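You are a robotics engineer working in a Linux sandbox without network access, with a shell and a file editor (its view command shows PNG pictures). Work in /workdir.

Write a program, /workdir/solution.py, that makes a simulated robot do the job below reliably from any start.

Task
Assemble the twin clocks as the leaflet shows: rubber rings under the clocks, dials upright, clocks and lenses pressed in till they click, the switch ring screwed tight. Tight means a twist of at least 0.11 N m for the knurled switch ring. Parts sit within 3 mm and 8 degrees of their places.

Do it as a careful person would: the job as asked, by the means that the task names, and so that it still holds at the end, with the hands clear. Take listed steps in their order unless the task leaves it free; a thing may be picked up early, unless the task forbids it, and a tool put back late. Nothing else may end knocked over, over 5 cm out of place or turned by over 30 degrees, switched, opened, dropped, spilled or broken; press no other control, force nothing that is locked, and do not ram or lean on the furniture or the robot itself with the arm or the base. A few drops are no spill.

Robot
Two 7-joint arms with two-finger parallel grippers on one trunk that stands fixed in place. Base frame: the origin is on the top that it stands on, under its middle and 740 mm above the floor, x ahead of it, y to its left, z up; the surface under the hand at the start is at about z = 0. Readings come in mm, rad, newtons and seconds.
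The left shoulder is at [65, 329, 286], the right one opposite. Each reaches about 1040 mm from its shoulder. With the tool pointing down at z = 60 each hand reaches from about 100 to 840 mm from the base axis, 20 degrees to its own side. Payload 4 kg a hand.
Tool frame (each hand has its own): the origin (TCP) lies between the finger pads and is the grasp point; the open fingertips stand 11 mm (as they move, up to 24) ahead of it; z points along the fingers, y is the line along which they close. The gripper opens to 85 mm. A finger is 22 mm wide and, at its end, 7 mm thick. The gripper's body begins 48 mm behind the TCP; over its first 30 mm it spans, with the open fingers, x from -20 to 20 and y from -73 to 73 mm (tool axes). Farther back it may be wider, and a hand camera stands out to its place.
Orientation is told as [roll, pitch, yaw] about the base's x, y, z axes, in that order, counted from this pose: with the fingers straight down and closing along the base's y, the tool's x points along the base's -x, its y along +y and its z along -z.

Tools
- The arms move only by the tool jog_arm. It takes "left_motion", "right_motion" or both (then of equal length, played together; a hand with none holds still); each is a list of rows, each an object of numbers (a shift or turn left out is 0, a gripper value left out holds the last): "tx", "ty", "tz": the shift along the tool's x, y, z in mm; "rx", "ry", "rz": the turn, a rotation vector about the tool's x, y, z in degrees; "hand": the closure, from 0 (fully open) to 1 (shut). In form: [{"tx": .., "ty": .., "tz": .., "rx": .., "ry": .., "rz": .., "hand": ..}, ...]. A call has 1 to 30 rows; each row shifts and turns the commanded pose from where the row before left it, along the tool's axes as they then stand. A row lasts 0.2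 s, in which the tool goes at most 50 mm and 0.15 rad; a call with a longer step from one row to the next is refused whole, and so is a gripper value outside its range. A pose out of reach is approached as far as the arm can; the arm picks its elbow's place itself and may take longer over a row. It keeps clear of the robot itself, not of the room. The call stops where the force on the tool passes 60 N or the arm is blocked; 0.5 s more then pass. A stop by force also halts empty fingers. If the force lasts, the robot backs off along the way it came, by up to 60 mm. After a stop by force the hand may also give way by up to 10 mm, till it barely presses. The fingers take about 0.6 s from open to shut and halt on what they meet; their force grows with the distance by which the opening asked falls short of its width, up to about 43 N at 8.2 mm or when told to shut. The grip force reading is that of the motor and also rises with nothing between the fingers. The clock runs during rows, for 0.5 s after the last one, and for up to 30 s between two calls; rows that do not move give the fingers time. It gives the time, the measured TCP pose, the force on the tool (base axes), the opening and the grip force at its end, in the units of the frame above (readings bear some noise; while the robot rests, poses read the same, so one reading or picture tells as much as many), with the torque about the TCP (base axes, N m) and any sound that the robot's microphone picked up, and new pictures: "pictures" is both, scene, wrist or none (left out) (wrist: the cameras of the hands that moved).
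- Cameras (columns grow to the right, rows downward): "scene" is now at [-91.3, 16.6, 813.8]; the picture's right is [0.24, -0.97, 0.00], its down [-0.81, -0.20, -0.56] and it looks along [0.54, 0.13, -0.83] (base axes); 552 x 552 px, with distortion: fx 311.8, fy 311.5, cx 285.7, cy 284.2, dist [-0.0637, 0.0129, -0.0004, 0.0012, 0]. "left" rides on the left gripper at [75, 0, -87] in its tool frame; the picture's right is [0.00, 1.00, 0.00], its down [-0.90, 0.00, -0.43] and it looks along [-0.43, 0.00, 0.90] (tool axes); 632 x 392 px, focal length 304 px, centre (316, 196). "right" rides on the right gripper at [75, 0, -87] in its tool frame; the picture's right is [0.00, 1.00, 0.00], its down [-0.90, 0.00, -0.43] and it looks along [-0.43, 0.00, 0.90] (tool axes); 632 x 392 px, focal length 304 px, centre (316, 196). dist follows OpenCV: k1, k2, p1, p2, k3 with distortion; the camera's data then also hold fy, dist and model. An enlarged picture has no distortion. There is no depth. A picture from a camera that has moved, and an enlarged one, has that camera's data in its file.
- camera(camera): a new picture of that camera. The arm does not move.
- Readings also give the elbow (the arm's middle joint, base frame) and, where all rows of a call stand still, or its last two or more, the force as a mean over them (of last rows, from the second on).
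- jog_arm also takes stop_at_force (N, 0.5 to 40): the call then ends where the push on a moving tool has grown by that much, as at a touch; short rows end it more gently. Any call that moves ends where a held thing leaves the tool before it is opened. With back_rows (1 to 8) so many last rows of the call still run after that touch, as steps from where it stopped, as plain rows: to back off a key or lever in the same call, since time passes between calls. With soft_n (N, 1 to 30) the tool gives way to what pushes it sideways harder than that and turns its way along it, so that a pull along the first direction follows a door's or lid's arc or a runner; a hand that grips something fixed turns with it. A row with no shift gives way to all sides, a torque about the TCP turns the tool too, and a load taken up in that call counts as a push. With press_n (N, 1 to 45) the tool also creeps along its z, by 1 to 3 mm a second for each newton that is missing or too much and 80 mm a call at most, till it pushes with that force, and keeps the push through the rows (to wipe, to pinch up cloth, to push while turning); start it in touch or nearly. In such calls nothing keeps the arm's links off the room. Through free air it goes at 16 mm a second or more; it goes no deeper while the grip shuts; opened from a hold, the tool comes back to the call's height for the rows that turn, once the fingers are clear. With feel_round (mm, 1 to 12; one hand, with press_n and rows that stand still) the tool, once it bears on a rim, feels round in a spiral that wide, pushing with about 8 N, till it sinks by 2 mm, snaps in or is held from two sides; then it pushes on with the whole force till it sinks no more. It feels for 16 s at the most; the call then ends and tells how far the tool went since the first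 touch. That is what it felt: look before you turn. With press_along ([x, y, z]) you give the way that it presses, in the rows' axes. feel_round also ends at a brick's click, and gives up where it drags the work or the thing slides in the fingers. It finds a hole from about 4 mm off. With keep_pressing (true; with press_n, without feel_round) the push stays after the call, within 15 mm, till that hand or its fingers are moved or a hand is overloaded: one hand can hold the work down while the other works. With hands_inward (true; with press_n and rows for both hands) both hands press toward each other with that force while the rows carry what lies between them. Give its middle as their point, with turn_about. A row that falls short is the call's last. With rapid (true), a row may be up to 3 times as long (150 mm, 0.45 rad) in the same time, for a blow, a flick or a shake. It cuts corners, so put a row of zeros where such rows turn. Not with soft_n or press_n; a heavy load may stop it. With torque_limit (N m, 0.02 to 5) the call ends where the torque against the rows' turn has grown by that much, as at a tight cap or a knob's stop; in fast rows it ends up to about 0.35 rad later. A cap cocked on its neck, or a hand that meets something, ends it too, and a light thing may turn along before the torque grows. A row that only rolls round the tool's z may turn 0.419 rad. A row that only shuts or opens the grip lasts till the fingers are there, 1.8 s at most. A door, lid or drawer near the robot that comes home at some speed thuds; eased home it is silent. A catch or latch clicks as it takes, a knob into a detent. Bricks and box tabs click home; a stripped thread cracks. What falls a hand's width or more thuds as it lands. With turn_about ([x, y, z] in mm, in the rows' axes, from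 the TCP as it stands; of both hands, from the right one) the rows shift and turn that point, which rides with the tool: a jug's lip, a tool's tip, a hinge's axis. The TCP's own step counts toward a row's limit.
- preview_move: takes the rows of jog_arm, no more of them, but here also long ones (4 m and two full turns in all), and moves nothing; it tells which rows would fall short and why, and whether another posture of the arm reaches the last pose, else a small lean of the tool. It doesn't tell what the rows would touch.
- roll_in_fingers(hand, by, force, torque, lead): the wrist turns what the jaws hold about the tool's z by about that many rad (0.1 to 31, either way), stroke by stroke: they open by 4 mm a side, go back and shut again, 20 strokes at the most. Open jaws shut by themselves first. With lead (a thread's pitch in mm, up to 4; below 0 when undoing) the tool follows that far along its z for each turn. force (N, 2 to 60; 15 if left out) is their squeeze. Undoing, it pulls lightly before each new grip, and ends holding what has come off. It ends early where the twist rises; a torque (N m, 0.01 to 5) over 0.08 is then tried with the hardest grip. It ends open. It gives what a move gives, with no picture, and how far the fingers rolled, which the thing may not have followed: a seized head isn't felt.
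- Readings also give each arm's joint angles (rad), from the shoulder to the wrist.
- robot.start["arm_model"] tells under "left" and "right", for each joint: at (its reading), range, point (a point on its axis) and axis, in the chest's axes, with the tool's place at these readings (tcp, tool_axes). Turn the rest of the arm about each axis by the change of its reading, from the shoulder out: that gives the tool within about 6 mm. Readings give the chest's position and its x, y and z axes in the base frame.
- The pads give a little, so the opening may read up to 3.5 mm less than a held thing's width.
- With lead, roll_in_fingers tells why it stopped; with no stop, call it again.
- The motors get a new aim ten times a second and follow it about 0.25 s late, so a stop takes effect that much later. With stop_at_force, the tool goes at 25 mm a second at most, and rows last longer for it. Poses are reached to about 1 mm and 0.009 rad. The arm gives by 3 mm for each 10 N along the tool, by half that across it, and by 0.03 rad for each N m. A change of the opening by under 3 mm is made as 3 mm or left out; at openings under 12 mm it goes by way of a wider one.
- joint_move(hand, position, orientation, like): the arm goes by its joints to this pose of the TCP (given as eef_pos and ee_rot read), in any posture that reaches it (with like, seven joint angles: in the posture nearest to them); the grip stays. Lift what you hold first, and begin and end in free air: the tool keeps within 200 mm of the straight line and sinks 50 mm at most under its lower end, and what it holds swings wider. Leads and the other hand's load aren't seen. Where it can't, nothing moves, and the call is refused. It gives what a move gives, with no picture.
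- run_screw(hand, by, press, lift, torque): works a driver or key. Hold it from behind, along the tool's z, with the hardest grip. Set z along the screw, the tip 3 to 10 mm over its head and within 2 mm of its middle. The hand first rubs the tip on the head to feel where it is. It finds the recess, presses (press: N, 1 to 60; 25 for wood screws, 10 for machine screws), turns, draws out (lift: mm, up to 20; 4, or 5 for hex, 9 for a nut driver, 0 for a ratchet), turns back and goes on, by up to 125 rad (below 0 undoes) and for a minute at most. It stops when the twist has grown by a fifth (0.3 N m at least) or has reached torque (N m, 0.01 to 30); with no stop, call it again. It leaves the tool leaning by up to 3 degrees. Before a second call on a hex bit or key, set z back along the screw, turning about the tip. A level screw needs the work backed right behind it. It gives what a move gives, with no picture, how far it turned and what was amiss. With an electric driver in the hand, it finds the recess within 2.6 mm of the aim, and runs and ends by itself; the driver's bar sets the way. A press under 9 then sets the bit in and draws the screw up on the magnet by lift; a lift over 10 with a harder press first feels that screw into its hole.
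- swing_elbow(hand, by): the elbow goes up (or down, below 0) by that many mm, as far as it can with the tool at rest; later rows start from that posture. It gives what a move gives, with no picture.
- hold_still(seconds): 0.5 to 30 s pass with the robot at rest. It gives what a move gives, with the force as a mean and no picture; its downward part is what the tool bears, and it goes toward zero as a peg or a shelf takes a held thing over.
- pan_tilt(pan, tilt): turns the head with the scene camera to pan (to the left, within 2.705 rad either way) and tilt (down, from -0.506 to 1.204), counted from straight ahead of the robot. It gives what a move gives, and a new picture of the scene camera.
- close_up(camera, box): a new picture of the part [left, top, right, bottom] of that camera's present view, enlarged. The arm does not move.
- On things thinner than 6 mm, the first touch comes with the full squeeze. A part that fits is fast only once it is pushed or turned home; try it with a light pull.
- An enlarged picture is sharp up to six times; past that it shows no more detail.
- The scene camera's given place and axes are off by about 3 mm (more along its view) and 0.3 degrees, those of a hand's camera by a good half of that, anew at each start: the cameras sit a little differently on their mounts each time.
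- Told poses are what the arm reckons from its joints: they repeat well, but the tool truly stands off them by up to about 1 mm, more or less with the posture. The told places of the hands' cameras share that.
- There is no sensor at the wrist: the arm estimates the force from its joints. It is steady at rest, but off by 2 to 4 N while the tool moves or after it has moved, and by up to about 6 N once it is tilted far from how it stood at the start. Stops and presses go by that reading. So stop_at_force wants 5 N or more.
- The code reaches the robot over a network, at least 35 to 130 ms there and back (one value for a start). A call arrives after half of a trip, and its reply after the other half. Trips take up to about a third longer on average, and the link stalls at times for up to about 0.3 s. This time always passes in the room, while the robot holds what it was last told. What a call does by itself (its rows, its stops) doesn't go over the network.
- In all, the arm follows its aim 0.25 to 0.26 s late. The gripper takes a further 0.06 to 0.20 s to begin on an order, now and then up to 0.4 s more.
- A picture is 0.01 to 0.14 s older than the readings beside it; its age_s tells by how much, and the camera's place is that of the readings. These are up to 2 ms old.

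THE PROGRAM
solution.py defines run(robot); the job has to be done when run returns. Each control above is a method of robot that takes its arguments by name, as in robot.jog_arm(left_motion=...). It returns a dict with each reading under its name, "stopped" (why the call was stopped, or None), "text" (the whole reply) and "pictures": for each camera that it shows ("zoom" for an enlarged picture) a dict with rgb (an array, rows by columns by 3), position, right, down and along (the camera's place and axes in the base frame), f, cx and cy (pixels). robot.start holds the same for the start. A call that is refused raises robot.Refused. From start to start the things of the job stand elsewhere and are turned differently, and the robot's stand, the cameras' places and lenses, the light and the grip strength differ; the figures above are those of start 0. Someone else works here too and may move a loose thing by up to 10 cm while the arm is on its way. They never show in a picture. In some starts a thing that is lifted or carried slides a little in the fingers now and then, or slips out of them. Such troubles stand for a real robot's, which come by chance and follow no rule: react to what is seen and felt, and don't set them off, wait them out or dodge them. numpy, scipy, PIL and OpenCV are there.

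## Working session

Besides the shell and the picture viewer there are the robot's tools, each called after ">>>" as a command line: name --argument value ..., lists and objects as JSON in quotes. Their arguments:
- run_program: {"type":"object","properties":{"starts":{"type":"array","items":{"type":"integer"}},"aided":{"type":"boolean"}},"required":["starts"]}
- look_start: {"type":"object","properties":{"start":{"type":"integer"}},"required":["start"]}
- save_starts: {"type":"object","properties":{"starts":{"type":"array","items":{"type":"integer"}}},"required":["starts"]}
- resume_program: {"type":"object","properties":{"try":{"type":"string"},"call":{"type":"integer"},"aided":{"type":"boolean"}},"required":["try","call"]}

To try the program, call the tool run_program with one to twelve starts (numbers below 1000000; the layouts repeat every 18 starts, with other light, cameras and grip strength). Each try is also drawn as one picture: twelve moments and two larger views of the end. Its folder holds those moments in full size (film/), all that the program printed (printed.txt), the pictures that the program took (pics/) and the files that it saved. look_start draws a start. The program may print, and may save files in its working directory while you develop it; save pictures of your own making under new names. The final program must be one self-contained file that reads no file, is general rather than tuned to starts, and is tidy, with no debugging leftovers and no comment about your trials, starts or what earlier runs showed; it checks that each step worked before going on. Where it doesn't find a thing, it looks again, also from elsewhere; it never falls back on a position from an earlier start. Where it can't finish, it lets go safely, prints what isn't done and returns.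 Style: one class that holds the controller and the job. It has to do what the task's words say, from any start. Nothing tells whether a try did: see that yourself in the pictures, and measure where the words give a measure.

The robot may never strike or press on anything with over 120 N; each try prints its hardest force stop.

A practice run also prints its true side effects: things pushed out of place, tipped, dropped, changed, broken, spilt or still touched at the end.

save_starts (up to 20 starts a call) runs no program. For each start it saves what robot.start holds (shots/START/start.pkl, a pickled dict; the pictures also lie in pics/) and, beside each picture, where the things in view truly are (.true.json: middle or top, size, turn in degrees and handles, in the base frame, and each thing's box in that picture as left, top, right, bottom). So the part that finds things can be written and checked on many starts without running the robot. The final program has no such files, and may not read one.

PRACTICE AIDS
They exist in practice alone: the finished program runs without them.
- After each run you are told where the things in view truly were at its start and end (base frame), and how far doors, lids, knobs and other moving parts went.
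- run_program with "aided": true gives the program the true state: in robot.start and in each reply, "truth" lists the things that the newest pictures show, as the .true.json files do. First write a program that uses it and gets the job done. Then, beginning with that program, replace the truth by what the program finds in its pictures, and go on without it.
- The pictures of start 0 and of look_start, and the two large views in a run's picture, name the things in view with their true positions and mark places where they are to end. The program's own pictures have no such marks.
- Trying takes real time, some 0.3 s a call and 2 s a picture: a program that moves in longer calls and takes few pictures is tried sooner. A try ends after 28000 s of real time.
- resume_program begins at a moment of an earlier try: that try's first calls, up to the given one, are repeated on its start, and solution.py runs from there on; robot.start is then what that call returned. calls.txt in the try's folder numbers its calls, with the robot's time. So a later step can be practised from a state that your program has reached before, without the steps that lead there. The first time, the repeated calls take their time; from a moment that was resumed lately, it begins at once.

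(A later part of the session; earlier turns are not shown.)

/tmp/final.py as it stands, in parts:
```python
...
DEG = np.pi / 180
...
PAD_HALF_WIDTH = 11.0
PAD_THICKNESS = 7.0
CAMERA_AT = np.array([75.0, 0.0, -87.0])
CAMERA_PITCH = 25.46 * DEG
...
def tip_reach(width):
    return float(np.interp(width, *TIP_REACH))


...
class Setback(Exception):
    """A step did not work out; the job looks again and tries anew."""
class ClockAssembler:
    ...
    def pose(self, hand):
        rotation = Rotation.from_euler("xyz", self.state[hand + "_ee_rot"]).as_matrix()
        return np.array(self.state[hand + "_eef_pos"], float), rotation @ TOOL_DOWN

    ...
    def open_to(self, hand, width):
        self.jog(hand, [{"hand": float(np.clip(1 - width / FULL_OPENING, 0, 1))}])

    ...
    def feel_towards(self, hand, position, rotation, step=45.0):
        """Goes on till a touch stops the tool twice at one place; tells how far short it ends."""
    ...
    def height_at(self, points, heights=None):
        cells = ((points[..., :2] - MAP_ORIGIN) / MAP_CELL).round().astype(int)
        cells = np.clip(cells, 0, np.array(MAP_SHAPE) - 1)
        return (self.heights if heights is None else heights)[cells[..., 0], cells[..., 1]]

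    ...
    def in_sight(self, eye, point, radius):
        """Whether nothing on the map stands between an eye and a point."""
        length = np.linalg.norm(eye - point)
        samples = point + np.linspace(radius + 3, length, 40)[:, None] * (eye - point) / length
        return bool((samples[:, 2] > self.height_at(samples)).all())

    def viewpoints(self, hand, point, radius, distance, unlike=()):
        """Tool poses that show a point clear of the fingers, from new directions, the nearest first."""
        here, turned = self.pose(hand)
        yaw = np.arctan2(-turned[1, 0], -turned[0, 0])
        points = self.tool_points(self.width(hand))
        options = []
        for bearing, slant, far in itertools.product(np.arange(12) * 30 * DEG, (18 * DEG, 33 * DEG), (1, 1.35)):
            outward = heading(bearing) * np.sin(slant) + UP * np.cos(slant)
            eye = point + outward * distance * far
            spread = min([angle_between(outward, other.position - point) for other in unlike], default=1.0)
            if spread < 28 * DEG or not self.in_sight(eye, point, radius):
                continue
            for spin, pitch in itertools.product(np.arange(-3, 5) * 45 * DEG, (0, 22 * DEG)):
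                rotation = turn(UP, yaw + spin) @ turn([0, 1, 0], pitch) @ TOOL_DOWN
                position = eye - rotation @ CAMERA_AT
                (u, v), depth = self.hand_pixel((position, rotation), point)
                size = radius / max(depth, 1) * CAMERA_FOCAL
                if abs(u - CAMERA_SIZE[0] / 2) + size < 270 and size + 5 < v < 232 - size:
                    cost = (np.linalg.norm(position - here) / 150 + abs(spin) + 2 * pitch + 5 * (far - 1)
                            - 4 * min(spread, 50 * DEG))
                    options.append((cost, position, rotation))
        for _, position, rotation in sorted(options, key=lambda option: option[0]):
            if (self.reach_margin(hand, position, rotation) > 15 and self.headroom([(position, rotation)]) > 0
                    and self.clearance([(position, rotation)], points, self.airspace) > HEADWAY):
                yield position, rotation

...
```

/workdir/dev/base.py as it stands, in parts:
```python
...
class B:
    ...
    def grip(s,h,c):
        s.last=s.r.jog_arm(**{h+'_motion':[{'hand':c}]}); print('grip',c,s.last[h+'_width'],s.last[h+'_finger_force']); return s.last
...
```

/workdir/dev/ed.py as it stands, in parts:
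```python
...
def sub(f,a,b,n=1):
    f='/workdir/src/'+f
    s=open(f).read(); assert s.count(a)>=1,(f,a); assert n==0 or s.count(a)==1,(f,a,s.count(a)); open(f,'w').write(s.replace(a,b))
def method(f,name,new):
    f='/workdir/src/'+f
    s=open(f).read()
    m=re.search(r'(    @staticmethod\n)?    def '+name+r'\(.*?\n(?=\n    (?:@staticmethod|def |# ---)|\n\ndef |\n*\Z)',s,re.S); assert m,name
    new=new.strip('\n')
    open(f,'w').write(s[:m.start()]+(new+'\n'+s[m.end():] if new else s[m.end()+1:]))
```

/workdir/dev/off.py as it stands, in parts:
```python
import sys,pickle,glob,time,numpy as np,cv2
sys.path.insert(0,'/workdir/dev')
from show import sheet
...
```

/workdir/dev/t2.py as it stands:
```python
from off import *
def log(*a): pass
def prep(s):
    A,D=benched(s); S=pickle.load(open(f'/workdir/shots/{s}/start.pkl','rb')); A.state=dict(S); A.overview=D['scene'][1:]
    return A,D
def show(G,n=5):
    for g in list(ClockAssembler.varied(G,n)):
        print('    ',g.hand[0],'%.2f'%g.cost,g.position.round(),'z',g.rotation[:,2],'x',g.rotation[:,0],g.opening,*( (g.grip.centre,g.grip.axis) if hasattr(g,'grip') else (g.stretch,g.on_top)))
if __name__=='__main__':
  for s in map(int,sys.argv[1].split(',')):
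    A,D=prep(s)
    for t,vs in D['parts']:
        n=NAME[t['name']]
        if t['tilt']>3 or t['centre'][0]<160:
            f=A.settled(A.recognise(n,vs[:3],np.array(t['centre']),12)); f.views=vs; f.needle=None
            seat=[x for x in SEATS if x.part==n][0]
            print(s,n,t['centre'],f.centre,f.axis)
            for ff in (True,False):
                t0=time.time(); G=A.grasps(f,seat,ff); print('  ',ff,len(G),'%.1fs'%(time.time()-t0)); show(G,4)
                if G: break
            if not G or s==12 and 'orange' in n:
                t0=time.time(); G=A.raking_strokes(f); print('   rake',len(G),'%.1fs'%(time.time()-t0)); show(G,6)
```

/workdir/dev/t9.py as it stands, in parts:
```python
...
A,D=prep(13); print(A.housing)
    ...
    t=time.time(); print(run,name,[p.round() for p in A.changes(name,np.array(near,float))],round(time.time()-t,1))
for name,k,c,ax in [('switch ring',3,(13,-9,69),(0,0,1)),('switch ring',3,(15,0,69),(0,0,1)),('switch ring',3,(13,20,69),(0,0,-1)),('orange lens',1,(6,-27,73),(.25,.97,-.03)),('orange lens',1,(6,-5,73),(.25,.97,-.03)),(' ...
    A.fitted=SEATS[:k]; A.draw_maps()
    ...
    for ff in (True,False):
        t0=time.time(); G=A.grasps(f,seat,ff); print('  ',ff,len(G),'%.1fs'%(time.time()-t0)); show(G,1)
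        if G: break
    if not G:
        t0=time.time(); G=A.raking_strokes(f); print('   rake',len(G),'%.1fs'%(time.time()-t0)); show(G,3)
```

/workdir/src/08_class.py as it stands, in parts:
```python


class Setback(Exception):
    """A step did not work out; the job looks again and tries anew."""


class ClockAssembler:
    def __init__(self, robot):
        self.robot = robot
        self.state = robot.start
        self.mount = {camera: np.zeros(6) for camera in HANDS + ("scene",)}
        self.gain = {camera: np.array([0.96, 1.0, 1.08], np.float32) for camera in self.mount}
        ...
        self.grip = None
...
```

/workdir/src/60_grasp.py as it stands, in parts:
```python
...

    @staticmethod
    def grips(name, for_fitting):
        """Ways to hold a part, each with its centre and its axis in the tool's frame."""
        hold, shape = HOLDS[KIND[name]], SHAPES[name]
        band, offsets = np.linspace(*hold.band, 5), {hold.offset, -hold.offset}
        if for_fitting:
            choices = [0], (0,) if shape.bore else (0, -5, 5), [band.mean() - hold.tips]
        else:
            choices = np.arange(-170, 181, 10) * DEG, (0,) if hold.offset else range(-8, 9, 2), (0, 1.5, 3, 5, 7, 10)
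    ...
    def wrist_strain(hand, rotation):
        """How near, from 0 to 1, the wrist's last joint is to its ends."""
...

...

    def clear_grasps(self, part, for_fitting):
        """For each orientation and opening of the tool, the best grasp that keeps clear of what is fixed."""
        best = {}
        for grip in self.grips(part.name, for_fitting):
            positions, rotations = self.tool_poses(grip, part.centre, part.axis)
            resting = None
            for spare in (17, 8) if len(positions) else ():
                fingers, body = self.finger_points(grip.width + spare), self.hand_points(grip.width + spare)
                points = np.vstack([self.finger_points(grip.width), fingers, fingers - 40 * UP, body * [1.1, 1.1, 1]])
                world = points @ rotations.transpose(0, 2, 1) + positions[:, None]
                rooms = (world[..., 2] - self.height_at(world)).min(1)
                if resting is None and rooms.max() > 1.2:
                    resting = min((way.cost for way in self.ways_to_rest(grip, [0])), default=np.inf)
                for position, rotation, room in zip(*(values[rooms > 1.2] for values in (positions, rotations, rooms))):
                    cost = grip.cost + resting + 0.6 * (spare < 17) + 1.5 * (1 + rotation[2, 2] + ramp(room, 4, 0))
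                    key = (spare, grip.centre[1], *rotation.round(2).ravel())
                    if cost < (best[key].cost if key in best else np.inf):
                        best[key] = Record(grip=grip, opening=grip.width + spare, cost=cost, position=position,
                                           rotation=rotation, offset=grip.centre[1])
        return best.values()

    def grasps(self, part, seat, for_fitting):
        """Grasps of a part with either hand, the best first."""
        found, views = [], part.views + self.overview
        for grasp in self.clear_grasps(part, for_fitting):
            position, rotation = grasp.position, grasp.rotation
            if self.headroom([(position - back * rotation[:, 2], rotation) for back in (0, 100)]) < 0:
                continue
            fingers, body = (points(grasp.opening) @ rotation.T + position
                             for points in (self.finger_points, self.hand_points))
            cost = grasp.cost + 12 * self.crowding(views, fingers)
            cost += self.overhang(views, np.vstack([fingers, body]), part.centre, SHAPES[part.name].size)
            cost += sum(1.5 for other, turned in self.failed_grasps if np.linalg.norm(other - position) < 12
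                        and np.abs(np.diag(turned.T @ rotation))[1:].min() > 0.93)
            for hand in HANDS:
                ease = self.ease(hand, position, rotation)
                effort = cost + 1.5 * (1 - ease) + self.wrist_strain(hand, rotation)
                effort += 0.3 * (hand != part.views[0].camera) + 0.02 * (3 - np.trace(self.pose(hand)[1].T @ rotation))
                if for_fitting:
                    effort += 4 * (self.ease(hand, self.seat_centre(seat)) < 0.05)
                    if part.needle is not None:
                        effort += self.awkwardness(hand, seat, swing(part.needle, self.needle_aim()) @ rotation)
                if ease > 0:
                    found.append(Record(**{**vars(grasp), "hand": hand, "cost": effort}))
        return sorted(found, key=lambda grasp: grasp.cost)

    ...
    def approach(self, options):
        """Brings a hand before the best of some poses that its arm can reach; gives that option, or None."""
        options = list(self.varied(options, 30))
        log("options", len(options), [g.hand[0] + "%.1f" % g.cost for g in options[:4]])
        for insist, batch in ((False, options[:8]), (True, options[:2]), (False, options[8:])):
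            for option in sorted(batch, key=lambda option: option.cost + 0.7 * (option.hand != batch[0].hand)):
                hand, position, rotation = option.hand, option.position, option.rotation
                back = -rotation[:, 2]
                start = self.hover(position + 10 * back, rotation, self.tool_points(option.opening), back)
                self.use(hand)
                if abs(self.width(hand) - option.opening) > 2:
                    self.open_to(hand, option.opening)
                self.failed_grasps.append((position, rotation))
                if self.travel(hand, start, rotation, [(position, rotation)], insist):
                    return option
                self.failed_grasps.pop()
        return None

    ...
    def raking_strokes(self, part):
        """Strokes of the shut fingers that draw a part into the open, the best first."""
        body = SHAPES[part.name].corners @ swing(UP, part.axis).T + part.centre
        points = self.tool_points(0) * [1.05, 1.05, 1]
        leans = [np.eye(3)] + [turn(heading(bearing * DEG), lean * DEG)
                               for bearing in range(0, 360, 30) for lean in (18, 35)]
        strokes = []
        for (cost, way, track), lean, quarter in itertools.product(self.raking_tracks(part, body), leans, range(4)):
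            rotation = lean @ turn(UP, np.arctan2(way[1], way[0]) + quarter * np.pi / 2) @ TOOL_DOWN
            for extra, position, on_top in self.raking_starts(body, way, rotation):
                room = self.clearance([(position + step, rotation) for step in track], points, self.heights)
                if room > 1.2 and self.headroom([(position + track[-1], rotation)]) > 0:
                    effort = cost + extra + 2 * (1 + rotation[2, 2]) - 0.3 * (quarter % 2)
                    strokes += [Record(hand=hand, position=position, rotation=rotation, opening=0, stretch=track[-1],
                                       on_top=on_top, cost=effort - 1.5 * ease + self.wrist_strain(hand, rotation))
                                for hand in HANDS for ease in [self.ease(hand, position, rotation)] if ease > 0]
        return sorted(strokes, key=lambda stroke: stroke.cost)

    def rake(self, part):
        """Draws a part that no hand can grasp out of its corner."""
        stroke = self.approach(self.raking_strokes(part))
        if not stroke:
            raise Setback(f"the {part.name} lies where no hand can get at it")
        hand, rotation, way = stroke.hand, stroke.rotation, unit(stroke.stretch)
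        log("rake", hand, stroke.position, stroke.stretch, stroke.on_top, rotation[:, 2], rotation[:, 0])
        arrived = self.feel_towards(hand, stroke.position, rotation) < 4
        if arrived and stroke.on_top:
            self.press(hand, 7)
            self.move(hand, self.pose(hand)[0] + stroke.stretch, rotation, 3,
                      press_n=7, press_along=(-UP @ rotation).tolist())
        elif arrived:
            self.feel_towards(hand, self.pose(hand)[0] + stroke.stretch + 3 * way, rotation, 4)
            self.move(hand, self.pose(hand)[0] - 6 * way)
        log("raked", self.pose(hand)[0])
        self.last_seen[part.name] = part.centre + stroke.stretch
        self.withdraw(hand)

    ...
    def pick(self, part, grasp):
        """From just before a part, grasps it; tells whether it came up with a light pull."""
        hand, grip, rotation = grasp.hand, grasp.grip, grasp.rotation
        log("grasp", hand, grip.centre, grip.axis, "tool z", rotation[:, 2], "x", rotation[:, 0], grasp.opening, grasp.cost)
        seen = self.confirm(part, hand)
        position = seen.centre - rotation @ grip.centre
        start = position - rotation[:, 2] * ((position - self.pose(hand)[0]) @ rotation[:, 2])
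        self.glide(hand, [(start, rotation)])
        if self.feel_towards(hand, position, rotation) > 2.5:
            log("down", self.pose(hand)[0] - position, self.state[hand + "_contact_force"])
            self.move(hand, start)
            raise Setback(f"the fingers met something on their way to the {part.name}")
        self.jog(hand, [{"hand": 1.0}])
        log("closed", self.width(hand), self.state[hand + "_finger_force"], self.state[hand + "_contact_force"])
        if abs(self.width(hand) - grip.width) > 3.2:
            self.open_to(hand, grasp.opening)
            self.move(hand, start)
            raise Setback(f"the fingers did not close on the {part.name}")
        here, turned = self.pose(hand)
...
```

```bash
cd /workdir && python - <<'E'
import sys
sys.path.insert(0,'/workdir/dev')
from ed import sub, method
sub('00_head.py','PAD_THICKNESS = 7.0\n','FINGER_THICKNESS = {0: 8.0, 8: 9.0, 18: 10.0, 30: 11.0}\n')
method('10_motion.py','finger_points','''
    @staticmethod
    def finger_points(width):
        """Points on the outside of both pads, in the tool's frame."""
        return np.array([(x, side * (width / 2 + depth), tip_reach(width) - back)
                         for x in np.linspace(-PAD_HALF_WIDTH, PAD_HALF_WIDTH, 5) for side in (1, -1)
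                         for back, thickness in FINGER_THICKNESS.items() for depth in (0, thickness)])
''')
sub('20_camera.py','''            for spin, pitch in itertools.product(np.arange(-3, 5) * 45 * DEG, (0, 22 * DEG)):''','''            hampered = not self.in_sight(eye, point, 9)
            for spin, pitch in itertools.product(np.arange(-3, 5) * 45 * DEG, (0, 22 * DEG)):''')
sub('20_camera.py','''                            - 4 * min(spread, 50 * DEG))''','''                            + 4 * (hampered - min(spread, 50 * DEG)))''')
sub('60_grasp.py','''    def clear_grasps(self, part, for_fitting):
        """For each orientation and opening of the tool, the best grasp that keeps clear of what is fixed."""''','''    def clear_grasps(self, part, for_fitting, heights):
        """For each orientation and opening of the tool, the best grasp that keeps over a map."""''')
sub('60_grasp.py','self.height_at(world)).min(1)','self.height_at(world, heights)).min(1)')
sub('60_grasp.py','''    def grasps(self, part, seat, for_fitting):
        """Grasps of a part with either hand, the best first."""
        found, views = [], part.views + self.overview
        for grasp in self.clear_grasps(part, for_fitting):''','''    def times_failed(self, position, rotation):
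        return sum(np.linalg.norm(other - position) < 12 and np.abs(np.diag(turned.T @ rotation))[1:].min() > 0.93
                   for other, turned in self.failed_tries)

    def grasps(self, part, seat, for_fitting, heights):
        """Grasps of a part with either hand, the best first."""
        found, views = [], part.views + self.overview
        for grasp in self.clear_grasps(part, for_fitting, heights):''')
sub('60_grasp.py','''            cost += sum(1.5 for other, turned in self.failed_grasps if np.linalg.norm(other - position) < 12
                        and np.abs(np.diag(turned.T @ rotation))[1:].min() > 0.93)
''','''            cost += 1.5 * self.times_failed(position, rotation)
''')
sub('60_grasp.py','''        self.failed_grasps.pop()
        self.glide''','''        self.failed_tries.clear()
        self.glide''')
sub('60_grasp.py','failed_grasps','failed_tries',0)
sub('08_class.py','failed_grasps','failed_tries',0)
sub('60_grasp.py','''                    strokes += [Record(hand=hand, position=position, rotation=rotation, opening=0, stretch=track[-1],
                                       on_top=on_top, cost=effort - 1.5 * ease + self.wrist_strain(hand, rotation))
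''','''                    effort += 1.5 * self.times_failed(position, rotation)
                    strokes += [Record(hand=hand, position=position, rotation=rotation, opening=0, grip=None,
                                       stretch=track[-1], on_top=on_top,
                                       cost=effort - 1.5 * ease + self.wrist_strain(hand, rotation))
''')
sub('60_grasp.py','''    def rake(self, part):
        """Draws a part that no hand can grasp out of its corner."""
        stroke = self.approach(self.raking_strokes(part))
        if not stroke:
            raise Setback(f"the {part.name} lies where no hand can get at it")
''','''    def rake(self, part, stroke):
        """From just before a part that no hand can grasp, draws it out of its corner."""
''')
sub('60_grasp.py','''        self.last_seen[part.name] = part.centre + stroke.stretch
''','''        self.last_seen[part.name] = part.centre + stroke.stretch * arrived
''')
sub('60_grasp.py','''        if self.feel_towards(hand, position, rotation) > 2.5:
            log("down", self.pose(hand)[0] - position, self.state[hand + "_contact_force"])
''','''        short = self.feel_towards(hand, position, rotation)
        if 2.5 < short < 12:
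            self.open_to(hand, grip.width + 4)
            short = self.feel_towards(hand, position, rotation, 3)
        grip.for_fitting &= short <= 2.5
        if short > 6:
            log("down", self.pose(hand)[0] - position, self.state[hand + "_contact_force"])
''')
method('70_job.py','fetch','''
    def ways_to_fetch(self, seat, part):
        """Lists of options to get at a part, the most promising first; failures bring others to the front."""
        failures = sum(np.linalg.norm(position - part.centre) < 60 for position, _ in self.failed_tries)
        if failures % 3 == 2:
            yield self.raking_strokes(part)
        yield self.grasps(part, seat, True, self.heights)
        yield self.grasps(part, seat, False, self.heights)
        if failures % 3 == 0:
            yield self.raking_strokes(part)
        yield self.grasps(part, seat, False, cv2.erode(self.heights, np.ones((3, 3), np.uint8)) - 4)
        yield self.raking_strokes(part)

    def fetch(self, seat, part):
        """Takes a part up, or else gets it to where it can be taken up next time."""
        self.begun.discard(seat.label)
        self.fastened.discard(seat.label)
        self.last_seen[part.name], self.earlier_overview = part.centre, self.overview
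        option = next(filter(None, map(self.approach, self.ways_to_fetch(seat, part))), None)
        if not option:
            raise Setback(f"the {part.name} lies where no hand can get at it")
        if not option.grip:
            self.rake(part, option)
        elif not self.pick(part, option) and seat.part != "switch ring":
            self.fastened.add(seat.label)
''')
s=open('dev/t9.py').read()
s=s.replace("G=A.grasps(f,seat,ff);","G=A.grasps(f,seat,ff,A.heights);").replace("    if not G:\n","    if not G:\n        G=A.grasps(f,seat,False,cv2.erode(A.heights,np.ones((3,3),np.uint8))-4); print('   tight',len(G)); show(G,1)\n").replace("show(G,3)","show(G,1)")
s=s.replace("('rubber ring',5,(32,3,92)","('rubber ring',4,(1,0,82),(.44,0,.9)),('blue lens',2,(25,-7,76),(0,0,1)),('green lens',0,(35,9,74),(.84,-.45,.32)),('switch ring',3,(26,6,69),(0,0,1)),('rubber ring',5,(32,3,92)")
open('dev/t9.py','w').write(s)
E
sed -i "s/G=A.grasps(f,seat,ff);/G=A.grasps(f,seat,ff,A.heights);/; s/if hasattr(g,'grip')/if g.grip/" dev/t2.py; python final.py /tmp/final.py; cd dev; python t9.py | grep -v "^   True 0\|^   False 0\|^033"
```

```text
1975 lines; long: []
debug left: []
attrs never read: set()
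[319.01  50.03   0.  ]
switch ring (13, -9, 69) (0, 0, 1)
   tight 22
     r 10.97 [330.  42.  91.] z [ 0.17 -0.04 -0.98] x [ 0.95 -0.25  0.17] 48 [-2.    0.   21.91] [ 0.17  0.   -0.98]
   rake 460 0.6s
     l 0.03 [332.  41.  97.] z [ 0.  0. -1.] x [ 0.5  -0.87  0.  ] 0 [17.32 10.    0.  ] True
switch ring (15, 0, 69) (0, 0, 1)
   tight 28
     r 10.22 [330.  50.  89.] z [ 0.  0. -1.] x [ 1. -0.  0.] 39 [ 4.    0.   20.41] [ 0.  0. -1.]
   rake 1438 1.3s
     l -0.99 [334.  50.  97.] z [ 0.  0. -1.] x [-0. -1.  0.] 0 [60.  0.  0.] True
switch ring (13, 20, 69) (0, 0, -1)
   tight 0
   rake 62 0.3s
     r 0.50 [318.  70. 100.] z [ 0.57 -0.   -0.82] x [0.71 0.5  0.5 ] 0 [ 15.   -25.98   0.  ] True
orange lens (6, -27, 73) (0.25, 0.97, -0.03)
   tight 4
     r 15.61 [319.  25.  94.] z [ 0.48 -0.15 -0.87] x [ 0.84 -0.2   0.5 ] 41.0 [-5.    0.   20.91] [ 0. -1.  0.]
   rake 366 0.5s
     l -0.49 [326.  23. 105.] z [ 0.  0. -1.] x [ 0.97 -0.26  0.  ] 0 [ 7.76 28.98  0.  ] True
orange lens (6, -5, 73) (0.25, 0.97, -0.03)
   tight 4
     r 15.77 [319.  47.  94.] z [ 0.48 -0.15 -0.87] x [ 0.84 -0.2   0.5 ] 32.0 [-5.    0.   20.91] [ 0. -1.  0.]
   rake 1602 1.1s
     l -0.44 [325.  45. 105.] z [ 0.  0. -1.] x [ 0.71 -0.71  0.  ] 0 [14.14 14.14  0.  ] True
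blue lens (45, 0, 73) (0.5, 0.86, 0)
   tight 0
   rake 612 0.7s
     l -3.48 [342.  50.  91.] z [ 0.  0. -1.] x [-0. -1.  0.] 0 [60.  0.  0.] False
blue lens (5, 45, 76) (0, 0, 1)
   tight 104
     r 6.62 [328.  96. 102.] z [-0.48 -0.13 -0.87] x [ 0.84  0.22 -0.5 ] 34.6 [ 9.25  0.   25.02] [-0.5   0.   -0.87]
   rake 100 0.4s
     r -2.34 [310.  95. 114.] z [ 0.57 -0.   -0.82] x [0.71 0.5  0.5 ] 0 [-30.    51.96   0.  ] True
rubber ring (1, 0, 82) (0.44, 0, 0.9)
   tight 32
     r 7.31 [311.  33. 112.] z [-0.51  0.15 -0.85] x [-0.37  0.85  0.37] 23.7 [ 0.   27.   22.72] [ 0.17  0.   -0.98]
   rake 0 0.0s
blue lens (25, -7, 76) (0, 0, 1)
   True 24 0.0s
     r 6.28 [344.  43. 100.] z [ 0.  0. -1.] x [-0.5   0.87  0.  ] 25.6 [ 0.    0.   24.36] [ 0.  0. -1.]
green lens (35, 9, 74) (0.84, -0.45, 0.32)
   tight 4
     r 13.74 [346.  58.  94.] z [ 0.28 -0.15 -0.95] x [ 0.47  0.88 -0.  ] 32.0 [ 5.    0.   20.91] [0. 1. 0.]
   rake 56 0.9s
     r -0.56 [324.  70.  93.] z [ 0.27 -0.15 -0.95] x [ 0.5   0.87 -0.  ] 0 [ 25.98 -15.     0.  ] False
switch ring (26, 6, 69) (0, 0, 1)
   False 8 1.2s
     r 11.05 [348.  61.  91.] z [ 0.  0. -1.] x [0.5  0.87 0.  ] 39 [-6.    0.   21.91] [ 0.  0. -1.]
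rubber ring (32, 3, 92) (0.55, 0.8, -0.24)
   False 80 0.4s
     r 5.97 [353.  49. 122.] z [ 0.85  0.06 -0.53] x [0.01 0.99 0.13] 23.7 [  0.   -27.    14.22] [0.77 0.   0.64]
rubber ring (35, 4, 108) (0.1, 0, 1)
   True 56 0.0s
     r 0.02 [337.  35. 134.] z [-0.1  0.  -1. ] x [-0.7   0.71  0.07] 23.7 [ 0.   27.   24.72] [ 0.  0. -1.]
rubber ring (24, -7, 88) (-0.5, 0.3, 0.8)
   True 4 0.0s
     r 0.44 [354.  52. 122.] z [ 0.51 -0.3  -0.81] x [ 0.1   0.95 -0.29] 23.7 [  0.   -27.    24.72] [ 0.  0. -1.]
```

```bash
cd /workdir && ls && cat build.sh && cat final.py && wc -l src/*.py && cat src/90_debug.py
```

```text
build.sh
data
dev
final.py
pics
runs
shots
solution.py
src
src_v29
src_v32
start0
v
cat /workdir/src/*.py > /workdir/solution.py && python -c "import ast;ast.parse(open(\"/workdir/solution.py\").read())"
"""Builds the final file: src without the dev-only piece and without its debug statements."""
import ast, glob, re, sys
text = "".join(open(f).read() for f in sorted(glob.glob('/workdir/src/*.py')) if 'debug' not in f)
lines = [l for l in text.splitlines() if not re.match(r'\s*(log|save|truly)\(', l) and not l.endswith('# DEBUG')]
text = "\n".join(lines).rstrip() + "\n"
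tree = ast.parse(text)
open(sys.argv[1] if len(sys.argv) > 1 else '/workdir/solution.py', 'w').write(text)
print(len(lines), 'lines; long:', [i + 1 for i, l in enumerate(lines) if len(l) > 120])
names = [n.id for n in ast.walk(tree) if isinstance(n, ast.Name) and isinstance(n.ctx, ast.Load)]
attrs = [n.attr for n in ast.walk(tree) if isinstance(n, ast.Attribute) and isinstance(n.ctx, ast.Load)]
print('debug left:', [n for n in ('log', 'save', 'truly', 'trace', 'brief') if n in names])
for node in tree.body:
    for n in ast.walk(node) if isinstance(node, ast.Assign) else ():
        if isinstance(n, ast.Name) and isinstance(n.ctx, ast.Store) and n.id not in names: print('unused', n.id)
    if isinstance(node, ast.FunctionDef) and node.name not in names and node.name != 'run': print('unused', node.name)
for f in ast.walk(tree):
    if isinstance(f, ast.FunctionDef):
        if f.name not in attrs + names + ['run', '__init__']: print('unused method', f.name)
        loads = {n.id for n in ast.walk(f) if isinstance(n, ast.Name) and isinstance(n.ctx, ast.Load)}
        for n in ast.walk(f):
            if isinstance(n, ast.Name) and isinstance(n.ctx, ast.Store) and n.id not in loads and n.id != '_': print('unused local', f.name, n.id)
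        for a in f.args.args:
            if a.arg not in loads and a.arg not in ('_',): print('unused arg', f.name, a.arg)
stores = {n.attr for n in ast.walk(tree) if isinstance(n, ast.Attribute) and isinstance(n.ctx, ast.Store)}
keys = {k.arg for n in ast.walk(tree) if isinstance(n, ast.Call) and getattr(n.func, 'id', '') == 'Record' for k in n.keywords if k.arg}
print('attrs never read:', (stores | keys) - set(attrs))
    43 src/00_head.py
    71 src/05_helpers.py
   122 src/06_models.py
    24 src/08_class.py
   274 src/10_motion.py
   107 src/20_camera.py
   137 src/30_vision.py
    43 src/40_bench.py
   103 src/42_setup.py
    64 src/45_survey.py
   153 src/50_parts.py
   138 src/55_search.py
   427 src/60_grasp.py
   312 src/70_job.py
   103 src/90_debug.py
  2121 total


np.set_printoptions(precision=2, suppress=True, linewidth=200)
COUNT = [0]
LOG = open('log.txt', 'w')
def log(*a):
    print(*[round(float(x), 2) if isinstance(x, (float, np.floating)) else x for x in a], file=LOG, flush=True)
def brief(reply):
    return [l[:230] for l in reply["text"].splitlines() if any(k in l for k in ("heard", "stopped", "first touch", "rolled"))]
def save(tag, view, A, what):
    import pickle
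    COUNT[0] += 1
    pickle.dump((view, what), open("%03d_%s.pkl" % (COUNT[0], tag), "wb"))
NAMES = {'green lamp lens': 'green lens', 'orange lamp lens': 'orange lens', 'blue lamp lens': 'blue lens', 'rubber mounting ring': 'rubber ring',
         'knurled switch ring': 'switch ring', 'black speedometer': 'black clock', 'white rev counter': 'white clock'}
def _enlarged(self, camera, box):
    reply = self.robot.close_up(camera=camera, box=[int(round(edge)) for edge in box])
    self.truth = reply.get("truth") or []
    return self.view(camera, reply["pictures"]["zoom"])
ClockAssembler.enlarged = _enlarged
def truly(A, name, centre, rotation):
    for t in A.truth:
        if NAMES.get(t["name"]) == name and np.linalg.norm(t["centre"] - centre) < 40:
            log("   TRUE", (t["centre"] - centre) @ rotation, "tilt", t["tilt"], "yaw", t["yaw"])
_shortfall = ClockAssembler.shortfall
def _logged(self, hand, path):
    text = _shortfall(self, hand, path)
    if text:
        log("   objection", hand, path[-1][0].round(), path[-1][1][:, 2], path[-1][1][:, 0], " ".join(text.split())[:260])
    return text
ClockAssembler.shortfall = _logged
_routes = ClockAssembler.routes
def _r(self, hand, goal):
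    n = 0
    for path in _routes(self, hand, goal):
        n += 1
        yield path
    if not n:
        log("   no route", hand, goal[0], goal[1][:, 2], goal[1][:, 0], "from", self.pose(hand)[0])
ClockAssembler.routes = _r

def trace(e):
    import traceback
    return traceback.format_exc() if isinstance(e, (ValueError, cv2.error)) else ""
JL = open('joints.txt', 'w')
_jog = ClockAssembler.jog
def _j(self, hand, rows, **o):
    r = _jog(self, hand, rows, **o)
    p, R = self.pose(hand)
    if "heard" in r["text"]: log("      HEARD", hand, len(rows), list(o), p, brief(r), r.get("heard"))
    print(round(r["clock"], 1), hand[0], len(rows), p.round(), R[:, 2], round(np.arctan2(-R[1, 0], -R[0, 0]) / DEG), np.array(r[hand + "_joint angles"]), np.array(r[hand + "_elbow"]).round(), file=JL, flush=True)
    return r
ClockAssembler.jog = _j

PRESET, LAST = 0, 0
if PRESET or LAST:
    _init = ClockAssembler.__init__
    def _i(self, robot):
        _init(self, robot)
        self.fitted = SEATS[:PRESET]; self.begun.add(SEATS[PRESET].label)
    ClockAssembler.__init__ = _i
    SEATS = SEATS[:LAST or 8]


DROPS, TRENCH = 1.0, True
if DROPS: ROUNDS_PER_SEAT = 8
if DROPS:
    import sys as _sys
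    _rng = np.random.default_rng()
    _plan = {}
    _glide, _advance = ClockAssembler.glide, ClockAssembler.advance
    def _a(self, seat):
        self.seat_now = seat.label
        _plan.setdefault(seat.label, _rng.choice(["pick", "travel", "enter"], p=[0.35, 0.5, 0.15]) if _rng.random() < DROPS else None)
        return _advance(self, seat)
    def _g(self, hand, path):
        caller = _sys._getframe(1).f_code.co_name
        outer = _sys._getframe(2).f_code.co_name
        if TRENCH and caller == "pick" and self.holding(hand) and _plan.get(self.seat_now) and "clock" not in self.grip.name:
            _glide(self, hand, path)
            R = self.pose(hand)[1]
            spot = self.placed(self.housing, [_rng.uniform(3, 25), _rng.uniform(-22, 22), 122 + SHAPES[self.grip.name].height / 2])
            if self.travel(hand, spot - R @ self.grip.centre, R):
                _plan[self.seat_now] = "pick"
                path = [self.pose(hand)]
            else: return
        elif TRENCH: return _glide(self, hand, path)
        if self.holding(hand) and _plan.get(self.seat_now) == caller and outer != "park":
            _plan[self.seat_now] = None
            dense = [pose for a, b in zip([self.pose(hand)] + path, path) for pose in self.line(a, b, 48)]
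            k = len(dense) - 1 if caller == "pick" else int(_rng.integers(len(dense)))
            if k: self.follow(hand, dense[:k])
            rows = self.rows(hand, dense[k:k + 2])
            rows[0]["hand"] = float(np.clip(1 - (self.grip.width + 8) / FULL_OPENING, 0, 1))
            self.jog(hand, rows)
            p, R = self.pose(hand)
            log("Setback DROP", self.grip.name, caller, (p + R @ self.grip.centre).round(), "housing", ((p + R @ self.grip.centre - [*self.housing[:2], 0]) @ turn(UP, self.housing[2])).round())
            self.jog(hand, [{"hand": 1.0}])
            t = [t for t in self.robot.camera(camera="scene").get("truth") or [] if NAMES.get(t["name"]) == self.grip.name]
            log("Setback LANDED", [(np.round(x["centre"]).tolist(), x["tilt"]) for x in t])
            raise Setback("injected")
        return _glide(self, hand, path)
    ClockAssembler.glide, ClockAssembler.advance = _g, _a
```

```bash
cd /workdir && sed -i 's/^DROPS, TRENCH = 1.0, True/DROPS, TRENCH = 0, False/' src/90_debug.py && sh build.sh && grep -n "^DROPS" solution.py && cat dev/sum.sh dev/sum2.sh && python -c "
for k in (12,6,0,15,2,11,7,9): print(k, [s for s in range(400,436) if s%18==k])"
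```

```text
2083:DROPS, TRENCH = 0, False
for d in /workdir/runs/$1*/; do echo "== $(basename $d) obj $(grep -c objection $d/log.txt) jm $(grep -c joint_move $d/calls.txt) exam $(grep -c ^examine $d/log.txt)"; grep -E "^(-----|Setback|set down|rake |track|Traceback)" $d/log.txt | grep -v "^track" | sed -E 's/ arm was stopped on its way: stopped in/:/; s/the commanded.*//' | cut -c1-${2:-110} | awk '/^-----/{printf "[%s %d] ", $2, $NF; next}{printf "\n   %s ", $0}'; echo; done
for d in /workdir/runs/$1*/; do echo "== $(basename $d)"; grep -E "^(-----|Setback|set down|rake |Traceback)" $d/log.txt | sed -E 's/ arm was stopped on its way: stopped in/:/; s/the commanded.*//; /injected/d; s/tool z.*axis/ax/; s/(True|False) .*/\1/' | cut -c1-105 | awk '/^-----/{printf "[%s %d] ", $2, $NF; next}{printf "\n   %s ", $0}' | sed 's/Setback//' | uniq; echo; done | awk '{k=$0; sub(/\[[a-z]+ [0-9]+\].*/,"",k); if(k==p){n++} else {if(n)print "     x" n; n=0; print}; p=k}'
12 [408, 426]
6 [402, 420]
0 [414, 432]
15 [411, 429]
2 [416, 434]
11 [407, 425]
7 [403, 421]
9 [405, 423]
```

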